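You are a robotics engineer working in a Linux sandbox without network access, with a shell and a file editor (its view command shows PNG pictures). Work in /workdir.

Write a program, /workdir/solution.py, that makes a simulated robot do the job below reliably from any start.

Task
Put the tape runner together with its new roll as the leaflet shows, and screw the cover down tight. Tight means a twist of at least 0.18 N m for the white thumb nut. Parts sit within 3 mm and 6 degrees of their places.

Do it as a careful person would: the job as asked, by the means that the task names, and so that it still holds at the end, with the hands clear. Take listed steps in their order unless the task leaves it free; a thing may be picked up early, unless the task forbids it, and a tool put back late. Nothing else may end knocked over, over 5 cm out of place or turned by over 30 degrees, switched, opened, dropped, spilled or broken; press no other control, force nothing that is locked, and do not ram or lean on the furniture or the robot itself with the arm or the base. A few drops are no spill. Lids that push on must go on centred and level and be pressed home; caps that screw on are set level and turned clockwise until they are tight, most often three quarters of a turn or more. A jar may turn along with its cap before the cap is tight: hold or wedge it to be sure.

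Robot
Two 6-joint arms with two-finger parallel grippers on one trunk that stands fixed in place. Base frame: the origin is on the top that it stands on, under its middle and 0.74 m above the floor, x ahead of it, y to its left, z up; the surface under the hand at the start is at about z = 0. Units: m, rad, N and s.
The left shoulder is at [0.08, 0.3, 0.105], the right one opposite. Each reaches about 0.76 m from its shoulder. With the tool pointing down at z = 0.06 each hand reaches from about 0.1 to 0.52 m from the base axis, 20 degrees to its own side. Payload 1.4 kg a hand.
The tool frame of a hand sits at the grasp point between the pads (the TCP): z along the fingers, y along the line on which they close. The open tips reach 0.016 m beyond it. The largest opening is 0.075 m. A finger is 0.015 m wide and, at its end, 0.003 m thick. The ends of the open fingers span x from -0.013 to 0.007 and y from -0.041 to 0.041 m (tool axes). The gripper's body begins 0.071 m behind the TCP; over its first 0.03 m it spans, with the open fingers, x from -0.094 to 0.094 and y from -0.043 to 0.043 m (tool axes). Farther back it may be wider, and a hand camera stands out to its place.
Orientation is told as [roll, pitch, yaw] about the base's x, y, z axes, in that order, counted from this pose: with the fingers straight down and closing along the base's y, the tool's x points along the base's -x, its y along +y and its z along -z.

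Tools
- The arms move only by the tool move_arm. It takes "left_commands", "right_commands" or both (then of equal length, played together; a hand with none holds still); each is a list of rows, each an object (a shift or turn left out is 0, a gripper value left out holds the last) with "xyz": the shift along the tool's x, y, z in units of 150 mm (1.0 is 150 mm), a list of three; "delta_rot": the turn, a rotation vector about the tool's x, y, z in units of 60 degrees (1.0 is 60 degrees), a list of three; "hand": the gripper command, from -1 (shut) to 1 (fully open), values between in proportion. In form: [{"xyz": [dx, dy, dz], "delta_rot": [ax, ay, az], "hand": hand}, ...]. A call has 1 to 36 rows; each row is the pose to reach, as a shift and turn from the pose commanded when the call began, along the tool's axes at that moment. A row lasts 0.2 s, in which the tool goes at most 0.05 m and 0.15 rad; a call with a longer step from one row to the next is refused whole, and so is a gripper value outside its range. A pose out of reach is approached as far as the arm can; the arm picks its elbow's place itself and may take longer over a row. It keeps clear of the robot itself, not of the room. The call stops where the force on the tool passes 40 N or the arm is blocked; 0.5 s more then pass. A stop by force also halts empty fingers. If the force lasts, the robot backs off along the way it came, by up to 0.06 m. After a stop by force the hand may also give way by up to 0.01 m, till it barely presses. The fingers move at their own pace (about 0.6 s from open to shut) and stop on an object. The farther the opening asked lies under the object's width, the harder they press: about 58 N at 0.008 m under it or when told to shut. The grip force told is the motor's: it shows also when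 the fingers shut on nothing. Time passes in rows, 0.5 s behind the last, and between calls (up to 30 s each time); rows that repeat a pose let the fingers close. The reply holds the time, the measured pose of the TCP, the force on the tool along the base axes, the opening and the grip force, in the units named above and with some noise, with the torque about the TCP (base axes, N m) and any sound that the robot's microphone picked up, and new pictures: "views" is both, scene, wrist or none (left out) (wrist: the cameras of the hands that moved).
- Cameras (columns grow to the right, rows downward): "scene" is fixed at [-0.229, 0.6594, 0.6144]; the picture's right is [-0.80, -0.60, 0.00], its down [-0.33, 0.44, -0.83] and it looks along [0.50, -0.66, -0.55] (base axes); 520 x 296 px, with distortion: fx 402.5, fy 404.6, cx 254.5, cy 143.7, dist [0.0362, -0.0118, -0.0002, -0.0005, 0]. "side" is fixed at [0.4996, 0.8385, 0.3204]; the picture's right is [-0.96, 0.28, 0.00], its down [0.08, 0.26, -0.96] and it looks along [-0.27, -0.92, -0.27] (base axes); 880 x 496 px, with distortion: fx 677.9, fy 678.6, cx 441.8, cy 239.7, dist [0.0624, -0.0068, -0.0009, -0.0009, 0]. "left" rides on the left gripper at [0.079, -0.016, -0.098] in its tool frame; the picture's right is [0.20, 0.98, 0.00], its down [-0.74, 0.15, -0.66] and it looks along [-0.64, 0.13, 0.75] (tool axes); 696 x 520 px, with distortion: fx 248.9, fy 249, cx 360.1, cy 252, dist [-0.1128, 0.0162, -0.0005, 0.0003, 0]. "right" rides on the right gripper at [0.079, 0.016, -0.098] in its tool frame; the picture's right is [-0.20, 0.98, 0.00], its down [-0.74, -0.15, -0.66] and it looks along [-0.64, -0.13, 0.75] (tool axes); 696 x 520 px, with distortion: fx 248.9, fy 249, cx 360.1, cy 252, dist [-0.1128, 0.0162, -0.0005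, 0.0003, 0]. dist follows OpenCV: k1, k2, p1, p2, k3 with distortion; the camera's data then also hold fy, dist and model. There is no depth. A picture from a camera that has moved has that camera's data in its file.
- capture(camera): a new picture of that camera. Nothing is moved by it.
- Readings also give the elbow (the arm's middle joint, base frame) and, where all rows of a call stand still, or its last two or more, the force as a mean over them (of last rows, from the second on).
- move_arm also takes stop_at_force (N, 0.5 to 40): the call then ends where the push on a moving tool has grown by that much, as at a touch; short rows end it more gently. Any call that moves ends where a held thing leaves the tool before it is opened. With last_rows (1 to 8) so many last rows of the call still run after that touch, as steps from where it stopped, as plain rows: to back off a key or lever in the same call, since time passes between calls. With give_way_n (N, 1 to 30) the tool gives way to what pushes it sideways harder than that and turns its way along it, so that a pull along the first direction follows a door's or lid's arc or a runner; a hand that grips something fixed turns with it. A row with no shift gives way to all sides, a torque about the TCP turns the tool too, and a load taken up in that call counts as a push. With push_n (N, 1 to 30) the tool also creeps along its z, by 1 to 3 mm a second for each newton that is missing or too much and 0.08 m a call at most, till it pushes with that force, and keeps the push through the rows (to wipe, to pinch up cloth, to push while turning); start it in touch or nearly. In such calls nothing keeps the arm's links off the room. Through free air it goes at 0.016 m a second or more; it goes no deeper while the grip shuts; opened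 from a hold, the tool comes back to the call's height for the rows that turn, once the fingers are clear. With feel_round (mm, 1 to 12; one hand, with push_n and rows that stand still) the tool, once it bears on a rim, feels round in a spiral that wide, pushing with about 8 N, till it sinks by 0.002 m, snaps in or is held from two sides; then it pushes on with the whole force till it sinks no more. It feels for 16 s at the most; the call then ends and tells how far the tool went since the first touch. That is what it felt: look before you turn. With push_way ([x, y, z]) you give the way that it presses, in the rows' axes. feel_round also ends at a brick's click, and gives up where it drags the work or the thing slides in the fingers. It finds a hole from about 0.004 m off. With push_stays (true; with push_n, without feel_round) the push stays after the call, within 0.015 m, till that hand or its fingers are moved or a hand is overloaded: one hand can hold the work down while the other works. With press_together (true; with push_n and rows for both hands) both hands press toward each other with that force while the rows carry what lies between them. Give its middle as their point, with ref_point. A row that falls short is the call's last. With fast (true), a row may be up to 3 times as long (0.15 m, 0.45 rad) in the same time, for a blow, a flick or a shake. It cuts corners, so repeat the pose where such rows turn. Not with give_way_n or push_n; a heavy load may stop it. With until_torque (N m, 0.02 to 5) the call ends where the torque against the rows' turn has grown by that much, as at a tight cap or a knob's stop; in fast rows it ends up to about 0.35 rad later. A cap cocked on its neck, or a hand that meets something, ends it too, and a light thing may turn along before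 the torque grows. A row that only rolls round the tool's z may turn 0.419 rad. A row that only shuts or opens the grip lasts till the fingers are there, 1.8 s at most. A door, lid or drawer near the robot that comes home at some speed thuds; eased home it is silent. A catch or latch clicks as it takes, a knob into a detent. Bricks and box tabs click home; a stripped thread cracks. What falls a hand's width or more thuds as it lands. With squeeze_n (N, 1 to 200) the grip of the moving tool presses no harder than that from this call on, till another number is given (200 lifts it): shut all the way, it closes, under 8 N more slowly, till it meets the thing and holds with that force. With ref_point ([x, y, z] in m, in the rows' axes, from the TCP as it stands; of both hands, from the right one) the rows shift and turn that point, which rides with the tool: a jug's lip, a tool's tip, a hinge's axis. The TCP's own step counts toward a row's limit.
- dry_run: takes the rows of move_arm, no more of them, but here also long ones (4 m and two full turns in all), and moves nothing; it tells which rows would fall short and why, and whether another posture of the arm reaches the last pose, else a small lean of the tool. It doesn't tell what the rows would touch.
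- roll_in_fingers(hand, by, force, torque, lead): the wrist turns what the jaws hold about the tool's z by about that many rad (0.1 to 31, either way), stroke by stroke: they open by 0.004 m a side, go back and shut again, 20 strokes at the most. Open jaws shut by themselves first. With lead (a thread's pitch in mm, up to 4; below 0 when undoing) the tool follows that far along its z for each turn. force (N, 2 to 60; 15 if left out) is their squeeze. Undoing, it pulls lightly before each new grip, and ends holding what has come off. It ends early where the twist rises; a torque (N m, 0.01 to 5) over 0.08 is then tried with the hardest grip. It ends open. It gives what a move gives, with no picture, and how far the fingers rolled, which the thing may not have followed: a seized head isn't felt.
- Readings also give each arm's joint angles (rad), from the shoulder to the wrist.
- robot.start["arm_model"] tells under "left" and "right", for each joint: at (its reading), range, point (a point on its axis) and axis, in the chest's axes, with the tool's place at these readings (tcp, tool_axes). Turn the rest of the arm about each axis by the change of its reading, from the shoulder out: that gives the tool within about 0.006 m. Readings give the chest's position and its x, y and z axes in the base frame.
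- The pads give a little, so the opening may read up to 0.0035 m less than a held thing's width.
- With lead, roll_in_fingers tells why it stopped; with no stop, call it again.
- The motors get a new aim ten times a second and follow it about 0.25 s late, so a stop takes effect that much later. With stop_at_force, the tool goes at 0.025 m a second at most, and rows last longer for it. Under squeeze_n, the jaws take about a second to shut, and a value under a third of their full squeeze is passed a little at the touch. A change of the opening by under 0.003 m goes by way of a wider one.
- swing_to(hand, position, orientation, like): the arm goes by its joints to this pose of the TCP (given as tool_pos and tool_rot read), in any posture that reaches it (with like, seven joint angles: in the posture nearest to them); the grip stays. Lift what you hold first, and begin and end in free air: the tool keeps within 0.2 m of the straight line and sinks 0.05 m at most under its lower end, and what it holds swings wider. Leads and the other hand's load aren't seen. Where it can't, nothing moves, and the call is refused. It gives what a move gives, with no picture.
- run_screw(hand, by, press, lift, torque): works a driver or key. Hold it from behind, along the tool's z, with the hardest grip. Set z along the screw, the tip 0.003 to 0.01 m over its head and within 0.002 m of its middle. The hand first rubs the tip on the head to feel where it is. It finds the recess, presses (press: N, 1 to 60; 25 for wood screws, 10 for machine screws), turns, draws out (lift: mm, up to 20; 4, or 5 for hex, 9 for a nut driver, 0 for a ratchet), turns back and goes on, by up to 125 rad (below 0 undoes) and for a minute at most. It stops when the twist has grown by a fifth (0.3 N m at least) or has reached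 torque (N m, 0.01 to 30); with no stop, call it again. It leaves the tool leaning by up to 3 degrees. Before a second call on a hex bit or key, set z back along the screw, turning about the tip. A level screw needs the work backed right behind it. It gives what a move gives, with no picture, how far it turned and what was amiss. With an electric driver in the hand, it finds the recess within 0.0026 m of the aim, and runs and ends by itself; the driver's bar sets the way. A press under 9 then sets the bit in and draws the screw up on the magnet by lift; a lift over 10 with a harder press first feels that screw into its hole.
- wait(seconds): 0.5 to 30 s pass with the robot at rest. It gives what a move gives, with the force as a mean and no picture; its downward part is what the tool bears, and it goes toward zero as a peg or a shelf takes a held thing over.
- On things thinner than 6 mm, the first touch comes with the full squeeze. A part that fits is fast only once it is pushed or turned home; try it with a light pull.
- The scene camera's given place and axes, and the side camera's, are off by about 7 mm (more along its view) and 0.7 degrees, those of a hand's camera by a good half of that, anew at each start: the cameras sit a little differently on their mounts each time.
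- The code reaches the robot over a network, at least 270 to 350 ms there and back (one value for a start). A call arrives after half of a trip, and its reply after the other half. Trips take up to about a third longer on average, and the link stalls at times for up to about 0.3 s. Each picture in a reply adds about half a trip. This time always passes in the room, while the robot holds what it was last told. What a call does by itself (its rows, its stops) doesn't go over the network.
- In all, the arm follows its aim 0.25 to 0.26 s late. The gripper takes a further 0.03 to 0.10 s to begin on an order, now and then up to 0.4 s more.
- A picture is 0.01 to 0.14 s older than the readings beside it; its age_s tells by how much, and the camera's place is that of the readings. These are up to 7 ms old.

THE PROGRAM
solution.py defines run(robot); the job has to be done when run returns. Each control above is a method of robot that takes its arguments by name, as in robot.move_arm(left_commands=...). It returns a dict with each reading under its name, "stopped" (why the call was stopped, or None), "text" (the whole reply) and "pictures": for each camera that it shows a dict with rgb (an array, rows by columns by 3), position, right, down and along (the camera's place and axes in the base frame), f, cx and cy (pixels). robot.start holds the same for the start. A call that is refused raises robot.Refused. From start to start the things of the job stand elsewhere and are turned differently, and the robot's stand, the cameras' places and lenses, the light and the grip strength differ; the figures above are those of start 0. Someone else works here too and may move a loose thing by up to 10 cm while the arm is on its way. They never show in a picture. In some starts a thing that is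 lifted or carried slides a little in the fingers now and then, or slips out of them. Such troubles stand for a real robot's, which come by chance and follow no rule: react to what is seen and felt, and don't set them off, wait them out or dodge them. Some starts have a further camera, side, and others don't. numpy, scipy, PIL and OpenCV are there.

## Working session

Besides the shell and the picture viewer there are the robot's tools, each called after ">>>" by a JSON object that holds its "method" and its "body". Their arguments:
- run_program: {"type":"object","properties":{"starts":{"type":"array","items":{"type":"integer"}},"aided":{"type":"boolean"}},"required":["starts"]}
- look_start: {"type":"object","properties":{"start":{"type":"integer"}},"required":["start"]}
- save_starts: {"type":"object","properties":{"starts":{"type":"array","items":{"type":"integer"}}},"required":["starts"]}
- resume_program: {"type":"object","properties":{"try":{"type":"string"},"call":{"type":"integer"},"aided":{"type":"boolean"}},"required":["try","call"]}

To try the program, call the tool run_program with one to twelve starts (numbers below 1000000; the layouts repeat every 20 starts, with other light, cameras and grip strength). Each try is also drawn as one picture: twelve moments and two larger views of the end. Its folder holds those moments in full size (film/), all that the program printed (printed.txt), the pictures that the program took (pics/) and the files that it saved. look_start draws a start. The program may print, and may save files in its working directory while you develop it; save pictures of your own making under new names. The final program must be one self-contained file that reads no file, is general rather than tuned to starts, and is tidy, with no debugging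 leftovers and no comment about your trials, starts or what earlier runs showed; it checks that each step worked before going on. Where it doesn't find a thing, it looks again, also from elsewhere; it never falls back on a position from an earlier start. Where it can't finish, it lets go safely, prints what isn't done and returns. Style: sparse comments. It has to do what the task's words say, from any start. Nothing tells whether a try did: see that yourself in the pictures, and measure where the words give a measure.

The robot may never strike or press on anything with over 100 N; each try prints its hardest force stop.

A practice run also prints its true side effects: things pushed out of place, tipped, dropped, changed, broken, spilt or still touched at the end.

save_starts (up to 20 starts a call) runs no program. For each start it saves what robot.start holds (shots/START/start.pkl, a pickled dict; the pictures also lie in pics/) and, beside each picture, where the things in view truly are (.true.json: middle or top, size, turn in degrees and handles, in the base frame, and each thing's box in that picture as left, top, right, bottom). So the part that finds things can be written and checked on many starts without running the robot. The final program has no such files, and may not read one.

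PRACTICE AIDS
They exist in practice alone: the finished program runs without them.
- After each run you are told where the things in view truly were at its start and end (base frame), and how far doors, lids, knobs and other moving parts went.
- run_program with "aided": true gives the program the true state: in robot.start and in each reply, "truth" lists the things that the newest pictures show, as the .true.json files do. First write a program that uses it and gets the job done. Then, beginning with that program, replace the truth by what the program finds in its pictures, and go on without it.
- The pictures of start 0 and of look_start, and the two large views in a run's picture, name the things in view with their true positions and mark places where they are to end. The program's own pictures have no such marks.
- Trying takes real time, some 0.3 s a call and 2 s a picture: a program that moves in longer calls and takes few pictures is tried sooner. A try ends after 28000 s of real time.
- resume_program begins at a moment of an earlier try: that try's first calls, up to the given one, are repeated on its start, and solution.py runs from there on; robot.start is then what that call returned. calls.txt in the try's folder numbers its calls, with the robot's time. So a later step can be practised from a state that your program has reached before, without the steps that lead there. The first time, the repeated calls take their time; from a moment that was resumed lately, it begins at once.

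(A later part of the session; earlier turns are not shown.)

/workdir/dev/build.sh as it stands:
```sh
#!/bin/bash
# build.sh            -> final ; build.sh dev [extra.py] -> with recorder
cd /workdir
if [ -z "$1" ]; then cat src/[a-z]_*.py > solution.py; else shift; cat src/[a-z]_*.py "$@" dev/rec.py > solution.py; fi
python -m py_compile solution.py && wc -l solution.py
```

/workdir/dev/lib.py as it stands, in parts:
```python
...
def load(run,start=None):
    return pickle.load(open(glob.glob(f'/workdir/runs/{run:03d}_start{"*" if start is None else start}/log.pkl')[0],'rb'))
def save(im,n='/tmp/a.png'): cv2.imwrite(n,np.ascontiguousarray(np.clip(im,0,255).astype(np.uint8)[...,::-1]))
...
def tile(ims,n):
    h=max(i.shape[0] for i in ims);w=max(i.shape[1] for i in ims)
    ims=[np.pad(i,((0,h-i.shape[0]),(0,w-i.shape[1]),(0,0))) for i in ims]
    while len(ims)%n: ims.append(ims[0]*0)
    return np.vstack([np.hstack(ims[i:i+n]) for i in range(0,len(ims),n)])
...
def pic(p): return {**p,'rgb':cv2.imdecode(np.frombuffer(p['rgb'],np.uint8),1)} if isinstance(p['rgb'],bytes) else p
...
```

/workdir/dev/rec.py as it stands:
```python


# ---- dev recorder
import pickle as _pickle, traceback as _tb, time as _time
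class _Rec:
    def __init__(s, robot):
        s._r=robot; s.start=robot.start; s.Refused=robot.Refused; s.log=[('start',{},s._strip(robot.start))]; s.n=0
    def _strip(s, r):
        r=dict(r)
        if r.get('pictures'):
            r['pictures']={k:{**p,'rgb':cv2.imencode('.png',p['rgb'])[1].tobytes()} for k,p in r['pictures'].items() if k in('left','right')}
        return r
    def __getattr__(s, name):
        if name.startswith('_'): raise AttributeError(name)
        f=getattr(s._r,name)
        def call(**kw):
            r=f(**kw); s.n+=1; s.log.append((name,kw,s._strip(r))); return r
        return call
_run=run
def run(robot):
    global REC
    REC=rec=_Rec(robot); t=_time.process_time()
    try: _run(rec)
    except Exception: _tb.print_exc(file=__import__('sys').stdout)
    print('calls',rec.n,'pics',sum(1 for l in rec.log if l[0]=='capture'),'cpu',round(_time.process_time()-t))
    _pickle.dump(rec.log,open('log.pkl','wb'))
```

>>> {"method": "run_program", "body": {"starts": [24,29,35,31,34,27,28,21,36,33,20,26], "aided": true}}

```text
start 24: the program ran to its end; ended at 23 s after 12 calls; force stops 0; side effects: none; picture: runs/007_start24/film.png
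truly, at the start (base frame, m): tape runner case middle [0.266, 0.128, 0.033], turned -76.0 degrees; large drive wheel middle [0.28, 0.339, 0.021], turned -73.0 degrees; small drive wheel middle [0.243, 0.266, 0.021], turned 88.0 degrees; new tape roll middle [0.251, 0.445, 0.013], turned -77.0 degrees; red winding spool middle [0.372, 0.485, 0.008], turned 48.0 degrees; black nose roller middle [0.2, -0.034, 0.009], turned -100.0 degrees; green guide roller middle [0.429, 0.138, 0.018], turned -77.0 degrees; tape runner cover middle [0.446, 0.018, 0.031], turned -91.0 degrees; white thumb nut middle [0.22, 0.0, 0.012], turned -124.0 degrees; runner project board middle [0.372, 0.13, 0.004], turned -91.0 degrees; leaflet middle [0.639, 0.172, 0.133], turned -92.0 degrees
truly, at the end (base frame, m): tape runner case middle [0.266, 0.128, 0.033], turned -76.0 degrees; large drive wheel middle [0.28, 0.339, 0.021], turned -73.0 degrees; small drive wheel middle [0.243, 0.266, 0.021], turned 88.0 degrees; new tape roll middle [0.251, 0.445, 0.013], turned -77.0 degrees; red winding spool middle [0.372, 0.485, 0.008], turned 48.0 degrees; black nose roller middle [0.2, -0.034, 0.009], turned -100.0 degrees; green guide roller middle [0.429, 0.138, 0.018], turned -77.0 degrees; tape runner cover middle [0.446, 0.018, 0.031], turned -91.0 degrees; white thumb nut middle [0.22, 0.0, 0.012], turned -124.0 degrees; runner project board middle [0.372, 0.13, 0.004], turned -91.0 degrees; leaflet middle [0.639, 0.172, 0.133], turned -92.0 degrees
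calls 12 pics 6 cpu 0

start 29: the program ran to its end; ended at 22 s after 12 calls; force stops 0; side effects: none; picture: runs/007_start29/film.png
truly, at the start (base frame, m): tape runner case middle [0.225, 0.055, 0.033], turned 15.0 degrees; large drive wheel middle [0.434, 0.206, 0.021], turned 4.0 degrees; small drive wheel middle [0.357, 0.191, 0.021], turned 5.0 degrees; new tape roll middle [0.242, 0.289, 0.016], turned 24.0 degrees; red winding spool middle [0.33, 0.245, 0.016], turned -132.0 degrees; black nose roller middle [0.271, 0.172, 0.018], turned 39.0 degrees; green guide roller middle [0.427, -0.113, 0.018], turned -13.0 degrees; tape runner cover middle [0.439, 0.014, 0.031], turned 75.0 degrees; white thumb nut middle [0.223, -0.218, 0.012], turned 7.0 degrees; runner project board middle [0.363, 0.088, 0.004], turned -88.0 degrees; leaflet middle [0.632, 0.108, 0.133], turned -90.0 degrees
truly, at the end (base frame, m): tape runner case middle [0.225, 0.055, 0.033], turned 15.0 degrees; large drive wheel middle [0.434, 0.206, 0.021], turned 4.0 degrees; small drive wheel middle [0.357, 0.191, 0.021], turned 5.0 degrees; new tape roll middle [0.242, 0.289, 0.016], turned 24.0 degrees; red winding spool middle [0.33, 0.245, 0.016], turned -132.0 degrees; black nose roller middle [0.271, 0.172, 0.018], turned 39.0 degrees; green guide roller middle [0.427, -0.113, 0.018], turned -13.0 degrees; tape runner cover middle [0.439, 0.014, 0.031], turned 75.0 degrees; white thumb nut middle [0.223, -0.218, 0.012], turned 7.0 degrees; runner project board middle [0.363, 0.088, 0.004], turned -88.0 degrees
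calls 12 pics 6 cpu 0

start 35: the program ran to its end; ended at 20 s after 12 calls; force stops 0; side effects: none; picture: runs/007_start35/film.png
truly, at the start (base frame, m): tape runner case middle [0.161, -0.012, 0.031], turned -93.0 degrees; large drive wheel middle [0.486, 0.354, 0.013], turned -49.0 degrees; small drive wheel middle [0.421, 0.117, 0.021], turned -165.0 degrees; new tape roll middle [0.345, 0.055, 0.016], turned -79.0 degrees; red winding spool middle [0.291, 0.155, 0.016], turned 86.0 degrees; black nose roller middle [0.164, -0.138, 0.009], turned -94.0 degrees; green guide roller middle [0.257, -0.003, 0.018], turned -110.0 degrees; tape runner cover middle [0.28, -0.241, 0.031], turned 80.0 degrees; white thumb nut middle [0.174, -0.249, 0.012], turned -125.0 degrees; runner project board middle [0.322, 0.024, 0.004], turned -89.0 degrees; leaflet middle [0.59, 0.039, 0.133], turned -89.0 degrees
truly, at the end (base frame, m): tape runner case middle [0.161, -0.012, 0.031], turned -93.0 degrees; large drive wheel middle [0.486, 0.354, 0.013], turned -49.0 degrees; small drive wheel middle [0.421, 0.117, 0.021], turned -165.0 degrees; new tape roll middle [0.345, 0.055, 0.016], turned -79.0 degrees; red winding spool middle [0.291, 0.155, 0.016], turned 86.0 degrees; black nose roller middle [0.164, -0.138, 0.009], turned -94.0 degrees; green guide roller middle [0.257, -0.003, 0.018], turned -110.0 degrees; tape runner cover middle [0.28, -0.241, 0.031], turned 80.0 degrees; white thumb nut middle [0.174, -0.249, 0.012], turned -125.0 degrees; runner project board middle [0.322, 0.024, 0.004], turned -89.0 degrees
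calls 12 pics 6 cpu 0

start 31: the program ran to its end; ended at 22 s after 12 calls; force stops 0; side effects: none; picture: runs/007_start31/film.png
truly, at the start (base frame, m): tape runner case middle [0.237, 0.167, 0.033], turned 12.0 degrees; large drive wheel middle [0.427, 0.337, 0.021], turned -82.0 degrees; small drive wheel middle [0.216, 0.413, 0.018], turned 164.0 degrees; new tape roll middle [0.43, 0.22, 0.016], turned 118.0 degrees; red winding spool middle [0.364, 0.51, 0.008], turned -15.0 degrees; black nose roller middle [0.208, -0.021, 0.009], turned -92.0 degrees; green guide roller middle [0.359, 0.264, 0.018], turned 98.0 degrees; tape runner cover middle [0.445, 0.029, 0.031], turned -90.0 degrees; white thumb nut middle [0.227, -0.082, 0.015], turned -157.0 degrees; runner project board middle [0.37, 0.14, 0.004], turned -90.0 degrees; leaflet middle [0.631, 0.165, 0.133], turned -91.0 degrees
truly, at the end (base frame, m): tape runner case middle [0.237, 0.167, 0.033], turned 12.0 degrees; large drive wheel middle [0.427, 0.337, 0.021], turned -82.0 degrees; small drive wheel middle [0.216, 0.413, 0.018], turned 164.0 degrees; new tape roll middle [0.43, 0.22, 0.016], turned 118.0 degrees; red winding spool middle [0.364, 0.51, 0.008], turned -15.0 degrees; black nose roller middle [0.208, -0.021, 0.009], turned -92.0 degrees; green guide roller middle [0.359, 0.264, 0.018], turned 98.0 degrees; tape runner cover middle [0.445, 0.029, 0.031], turned -90.0 degrees; white thumb nut middle [0.227, -0.082, 0.015], turned -157.0 degrees; runner project board middle [0.37, 0.14, 0.004], turned -90.0 degrees; leaflet middle [0.631, 0.165, 0.133], turned -91.0 degrees
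calls 12 pics 6 cpu 0

start 34: the program ran to its end; ended at 23 s after 12 calls; force stops 0; side effects: none; picture: runs/007_start34/film.png
truly, at the start (base frame, m): tape runner case middle [0.238, -0.012, 0.033], turned 63.0 degrees; large drive wheel middle [0.438, 0.15, 0.021], turned -84.0 degrees; small drive wheel middle [0.289, 0.231, 0.021], turned -174.0 degrees; new tape roll middle [0.537, 0.332, 0.008], turned 28.0 degrees; red winding spool middle [0.494, 0.218, 0.016], turned -115.0 degrees; black nose roller middle [0.425, 0.065, 0.018], turned -70.0 degrees; green guide roller middle [0.531, -0.124, 0.007], turned -82.0 degrees; tape runner cover middle [0.445, -0.121, 0.031], turned -90.0 degrees; white thumb nut middle [0.262, -0.205, 0.015], turned -16.0 degrees; runner project board middle [0.37, -0.01, 0.004], turned -90.0 degrees; leaflet middle [0.643, 0.001, 0.133], turned -90.0 degrees
truly, at the end (base frame, m): tape runner case middle [0.238, -0.012, 0.033], turned 63.0 degrees; large drive wheel middle [0.438, 0.15, 0.021], turned -84.0 degrees; small drive wheel middle [0.289, 0.231, 0.021], turned -174.0 degrees; new tape roll middle [0.537, 0.332, 0.008], turned 28.0 degrees; red winding spool middle [0.494, 0.218, 0.016], turned -115.0 degrees; black nose roller middle [0.425, 0.065, 0.018], turned -70.0 degrees; green guide roller middle [0.531, -0.124, 0.007], turned -82.0 degrees; tape runner cover middle [0.445, -0.121, 0.031], turned -90.0 degrees; white thumb nut middle [0.262, -0.205, 0.015], turned -16.0 degrees; runner project board middle [0.37, -0.01, 0.004], turned -90.0 degrees
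calls 12 pics 6 cpu 0

start 27: the program ran to its end; ended at 22 s after 12 calls; force stops 0; side effects: none; picture: runs/007_start27/film.png
truly, at the start (base frame, m): tape runner case middle [0.282, 0.084, 0.033], turned 12.0 degrees; large drive wheel middle [0.402, 0.34, 0.017], turned -138.0 degrees; small drive wheel middle [0.22, 0.261, 0.017], turned -107.0 degrees; new tape roll middle [0.336, 0.232, 0.016], turned 131.0 degrees; red winding spool middle [0.251, 0.326, 0.012], turned -39.0 degrees; black nose roller middle [0.153, -0.316, 0.01], turned 166.0 degrees; green guide roller middle [0.366, -0.106, 0.018], turned -23.0 degrees; tape runner cover middle [0.466, -0.066, 0.031], turned 83.0 degrees; white thumb nut middle [0.251, -0.235, 0.015], turned -71.0 degrees; runner project board middle [0.37, 0.014, 0.004], turned -91.0 degrees; leaflet middle [0.635, -0.01, 0.133], turned -90.0 degrees
truly, at the end (base frame, m): tape runner case middle [0.282, 0.084, 0.033], turned 12.0 degrees; large drive wheel middle [0.402, 0.34, 0.017], turned -138.0 degrees; small drive wheel middle [0.22, 0.261, 0.017], turned -107.0 degrees; new tape roll middle [0.336, 0.232, 0.016], turned 131.0 degrees; red winding spool middle [0.251, 0.326, 0.012], turned -39.0 degrees; black nose roller middle [0.153, -0.316, 0.01], turned 166.0 degrees; green guide roller middle [0.366, -0.106, 0.018], turned -23.0 degrees; tape runner cover middle [0.466, -0.066, 0.031], turned 83.0 degrees; white thumb nut middle [0.251, -0.235, 0.015], turned -71.0 degrees; runner project board middle [0.37, 0.014, 0.004], turned -91.0 degrees
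calls 12 pics 6 cpu 0

start 28: the program ran to its end; ended at 22 s after 12 calls; force stops 0; side effects: none; picture: runs/007_start28/film.png
truly, at the start (base frame, m): tape runner case middle [0.212, -0.008, 0.032], turned 18.0 degrees; large drive wheel middle [0.399, 0.293, 0.02], turned 60.0 degrees; small drive wheel middle [0.412, -0.041, 0.021], turned 178.0 degrees; new tape roll middle [0.357, 0.161, 0.016], turned -16.0 degrees; red winding spool middle [0.229, 0.178, 0.016], turned -121.0 degrees; black nose roller middle [0.47, 0.054, 0.018], turned 67.0 degrees; green guide roller middle [0.429, -0.116, 0.018], turned -132.0 degrees; tape runner cover middle [0.359, -0.35, 0.028], turned -142.0 degrees; white thumb nut middle [0.182, -0.142, 0.007], turned 5.0 degrees; runner project board middle [0.37, -0.01, 0.004], turned -90.0 degrees; leaflet middle [0.636, -0.018, 0.133], turned -91.0 degrees
truly, at the end (base frame, m): tape runner case middle [0.212, -0.008, 0.032], turned 18.0 degrees; large drive wheel middle [0.399, 0.293, 0.02], turned 60.0 degrees; small drive wheel middle [0.412, -0.041, 0.021], turned 178.0 degrees; new tape roll middle [0.357, 0.161, 0.016], turned -16.0 degrees; red winding spool middle [0.229, 0.178, 0.016], turned -121.0 degrees; black nose roller middle [0.47, 0.054, 0.018], turned 67.0 degrees; green guide roller middle [0.429, -0.116, 0.018], turned -132.0 degrees; tape runner cover middle [0.359, -0.35, 0.028], turned -142.0 degrees; white thumb nut middle [0.182, -0.142, 0.007], turned 5.0 degrees; runner project board middle [0.37, -0.01, 0.004], turned -90.0 degrees
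calls 12 pics 6 cpu 0

start 21: the program ran to its end; ended at 22 s after 12 calls; force stops 0; side effects: none; picture: runs/007_start21/film.png
truly, at the start (base frame, m): tape runner case middle [0.212, -0.035, 0.031], turned -84.0 degrees; large drive wheel middle [0.244, 0.287, 0.021], turned -77.0 degrees; small drive wheel middle [0.337, 0.302, 0.021], turned 70.0 degrees; new tape roll middle [0.485, 0.158, 0.016], turned 4.0 degrees; red winding spool middle [0.458, 0.324, 0.016], turned 146.0 degrees; black nose roller middle [0.382, 0.171, 0.018], turned -33.0 degrees; green guide roller middle [0.456, 0.109, 0.018], turned -79.0 degrees; tape runner cover middle [0.445, -0.021, 0.031], turned -90.0 degrees; white thumb nut middle [0.164, -0.171, 0.007], turned 165.0 degrees; runner project board middle [0.37, 0.09, 0.004], turned -90.0 degrees; leaflet middle [0.633, 0.11, 0.133], turned -91.0 degrees
truly, at the end (base frame, m): tape runner case middle [0.212, -0.035, 0.031], turned -84.0 degrees; large drive wheel middle [0.244, 0.287, 0.021], turned -77.0 degrees; small drive wheel middle [0.337, 0.302, 0.021], turned 70.0 degrees; new tape roll middle [0.485, 0.158, 0.016], turned 4.0 degrees; red winding spool middle [0.458, 0.324, 0.016], turned 146.0 degrees; black nose roller middle [0.382, 0.171, 0.018], turned -33.0 degrees; green guide roller middle [0.456, 0.109, 0.018], turned -79.0 degrees; tape runner cover middle [0.445, -0.021, 0.031], turned -90.0 degrees; white thumb nut middle [0.164, -0.171, 0.007], turned 165.0 degrees; runner project board middle [0.37, 0.09, 0.004], turned -90.0 degrees
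calls 12 pics 6 cpu 0

start 36: the program ran to its end; ended at 22 s after 12 calls; force stops 0; side effects: none; picture: runs/007_start36/film.png
truly, at the start (base frame, m): tape runner case middle [0.197, -0.037, 0.031], turned -12.0 degrees; large drive wheel middle [0.214, 0.279, 0.019], turned -28.0 degrees; small drive wheel middle [0.444, 0.103, 0.021], turned 36.0 degrees; new tape roll middle [0.355, 0.186, 0.016], turned 84.0 degrees; red winding spool middle [0.231, 0.089, 0.016], turned -168.0 degrees; black nose roller middle [0.241, -0.315, 0.01], turned 21.0 degrees; green guide roller middle [0.27, -0.144, 0.018], turned -91.0 degrees; tape runner cover middle [0.445, -0.071, 0.031], turned -90.0 degrees; white thumb nut middle [0.342, -0.147, 0.015], turned -118.0 degrees; runner project board middle [0.37, 0.04, 0.004], turned -90.0 degrees; leaflet middle [0.634, 0.102, 0.133], turned -91.0 degrees
truly, at the end (base frame, m): tape runner case middle [0.197, -0.037, 0.031], turned -12.0 degrees; large drive wheel middle [0.214, 0.279, 0.019], turned -28.0 degrees; small drive wheel middle [0.444, 0.103, 0.021], turned 36.0 degrees; new tape roll middle [0.355, 0.186, 0.016], turned 84.0 degrees; red winding spool middle [0.231, 0.089, 0.016], turned -168.0 degrees; black nose roller middle [0.241, -0.315, 0.01], turned 21.0 degrees; green guide roller middle [0.27, -0.144, 0.018], turned -91.0 degrees; tape runner cover middle [0.445, -0.071, 0.031], turned -90.0 degrees; white thumb nut middle [0.342, -0.147, 0.015], turned -118.0 degrees; runner project board middle [0.37, 0.04, 0.004], turned -90.0 degrees
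calls 12 pics 6 cpu 0

start 33: the program ran to its end; ended at 21 s after 12 calls; force stops 0; side effects: none; picture: runs/007_start33/film.png
truly, at the start (base frame, m): tape runner case middle [0.188, -0.047, 0.033], turned 159.0 degrees; large drive wheel middle [0.309, 0.181, 0.021], turned -99.0 degrees; small drive wheel middle [0.214, 0.194, 0.021], turned 92.0 degrees; new tape roll middle [0.163, 0.102, 0.013], turned -149.0 degrees; red winding spool middle [0.459, 0.201, 0.016], turned -157.0 degrees; black nose roller middle [0.32, -0.15, 0.018], turned 100.0 degrees; green guide roller middle [0.162, -0.143, 0.01], turned -142.0 degrees; tape runner cover middle [0.367, -0.277, 0.031], turned 106.0 degrees; white thumb nut middle [0.27, -0.156, 0.015], turned -115.0 degrees; runner project board middle [0.32, -0.06, 0.004], turned -90.0 degrees; leaflet middle [0.587, -0.068, 0.133], turned -88.0 degrees
truly, at the end (base frame, m): tape runner case middle [0.188, -0.047, 0.033], turned 159.0 degrees; large drive wheel middle [0.309, 0.181, 0.021], turned -99.0 degrees; small drive wheel middle [0.214, 0.194, 0.021], turned 92.0 degrees; new tape roll middle [0.163, 0.102, 0.013], turned -149.0 degrees; red winding spool middle [0.459, 0.201, 0.016], turned -157.0 degrees; black nose roller middle [0.32, -0.15, 0.018], turned 100.0 degrees; green guide roller middle [0.162, -0.143, 0.01], turned -142.0 degrees; tape runner cover middle [0.367, -0.277, 0.031], turned 106.0 degrees; white thumb nut middle [0.27, -0.156, 0.015], turned -115.0 degrees; runner project board middle [0.32, -0.06, 0.004], turned -90.0 degrees; leaflet middle [0.587, -0.068, 0.133], turned -88.0 degrees
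calls 12 pics 6 cpu 0

start 20: the program ran to its end; ended at 21 s after 12 calls; force stops 0; side effects: none; picture: runs/007_start20/film.png
truly, at the start (base frame, m): tape runner case middle [0.28, 0.048, 0.033], turned -90.0 degrees; large drive wheel middle [0.424, 0.046, 0.021], turned -133.0 degrees; small drive wheel middle [0.459, 0.333, 0.021], turned -79.0 degrees; new tape roll middle [0.21, 0.296, 0.016], turned 146.0 degrees; red winding spool middle [0.384, 0.203, 0.016], turned -56.0 degrees; black nose roller middle [0.195, -0.03, 0.018], turned 76.0 degrees; green guide roller middle [0.16, -0.185, 0.01], turned -94.0 degrees; tape runner cover middle [0.366, -0.196, 0.031], turned -122.0 degrees; white thumb nut middle [0.229, -0.09, 0.015], turned 99.0 degrees; runner project board middle [0.32, 0.04, 0.004], turned -90.0 degrees; leaflet middle [0.586, 0.045, 0.133], turned -90.0 degrees
truly, at the end (base frame, m): tape runner case middle [0.28, 0.048, 0.033], turned -90.0 degrees; large drive wheel middle [0.424, 0.046, 0.021], turned -133.0 degrees; small drive wheel middle [0.459, 0.333, 0.021], turned -79.0 degrees; new tape roll middle [0.21, 0.296, 0.016], turned 146.0 degrees; red winding spool middle [0.384, 0.203, 0.016], turned -56.0 degrees; black nose roller middle [0.195, -0.03, 0.018], turned 76.0 degrees; green guide roller middle [0.16, -0.185, 0.01], turned -94.0 degrees; tape runner cover middle [0.366, -0.196, 0.031], turned -122.0 degrees; white thumb nut middle [0.229, -0.09, 0.015], turned 99.0 degrees; runner project board middle [0.32, 0.04, 0.004], turned -90.0 degrees
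calls 12 pics 6 cpu 0

start 26: the program ran to its end; ended at 22 s after 12 calls; force stops 0; side effects: none; picture: runs/007_start26/film.png
truly, at the start (base frame, m): tape runner case middle [0.205, 0.052, 0.031], turned 8.0 degrees; large drive wheel middle [0.366, 0.253, 0.021], turned -118.0 degrees; small drive wheel middle [0.501, -0.164, 0.021], turned 169.0 degrees; new tape roll middle [0.244, 0.239, 0.016], turned 46.0 degrees; red winding spool middle [0.426, 0.163, 0.016], turned -70.0 degrees; black nose roller middle [0.348, -0.066, 0.018], turned 1.0 degrees; green guide roller middle [0.385, -0.2, 0.018], turned -50.0 degrees; tape runner cover middle [0.315, -0.347, 0.023], turned -8.0 degrees; white thumb nut middle [0.3, -0.113, 0.015], turned -128.0 degrees; runner project board middle [0.375, 0.0, 0.004], turned -90.0 degrees; leaflet middle [0.635, -0.01, 0.133], turned -90.0 degrees
truly, at the end (base frame, m): tape runner case middle [0.205, 0.052, 0.031], turned 8.0 degrees; large drive wheel middle [0.366, 0.253, 0.021], turned -118.0 degrees; small drive wheel middle [0.501, -0.164, 0.021], turned 169.0 degrees; new tape roll middle [0.244, 0.239, 0.016], turned 46.0 degrees; red winding spool middle [0.426, 0.163, 0.016], turned -70.0 degrees; black nose roller middle [0.348, -0.066, 0.018], turned 1.0 degrees; green guide roller middle [0.385, -0.2, 0.018], turned -50.0 degrees; tape runner cover middle [0.315, -0.347, 0.023], turned -8.0 degrees; white thumb nut middle [0.3, -0.113, 0.015], turned -128.0 degrees; runner project board middle [0.375, 0.0, 0.004], turned -90.0 degrees
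calls 12 pics 6 cpu 0
```

```bash
cd /workdir; cat > /tmp/t.py <<'E'
import sys;sys.path.insert(0,'/workdir/dev')
from lib import *
l=load(7,35)
print([ (n,list(r)) for n,k,r in l[2:3]])
print(l[1][2]['text'][:600])
ims=[pic(l[0][2]['pictures'][s])['rgb'] for s in ('left','right')]+[pic(list(r['pictures'].values())[0])['rgb'] for n,k,r in l if n=='capture']
ims=[ims[i][::-1,::-1] for i in (0,2,3,4,1,5,6,7)]
save(cv2.resize(tile(ims,4),None,fx=.7,fy=.7,interpolation=cv2.INTER_AREA))
E
OMP_NUM_THREADS=1 python /tmp/t.py
```

```text
[('capture', ['stopped', 'text', 'taken', 'truth', 'pictures'])]
t: 3.0
left_tool_pos: [0.2886, 0.1009, 0.1387]
left_tool_rot: [-0.004, -0.079, -0.778]
left_wrist_force: [1.8, -2.0, 1.0]
left_mean force: [1.82, -2.14, 0.97]
left_torque: [0.0, -0.01, -0.01]
left_grip_width: 0.075
left_gripper_force: 0.1
left_joint angles: [0.721, 0.216, 0.0, 1.52, 1.326, 1.562, -0.058]
left_elbow: [0.1178, 0.2477, 0.3634]
right_tool_pos: [0.3887, -0.2197, 0.1311]
right_tool_rot: [0.005, -0.003, 0.003]
right_wrist_force: [0.3, 0.3, 1.2]
right_mean force: [0.19, 0.0, -0.04]
right_torque: [0.0, 0.0, -0.02]
right_grip_width: 0.0747
right_gripper_force: 0.1
right_joint angles: [0
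```

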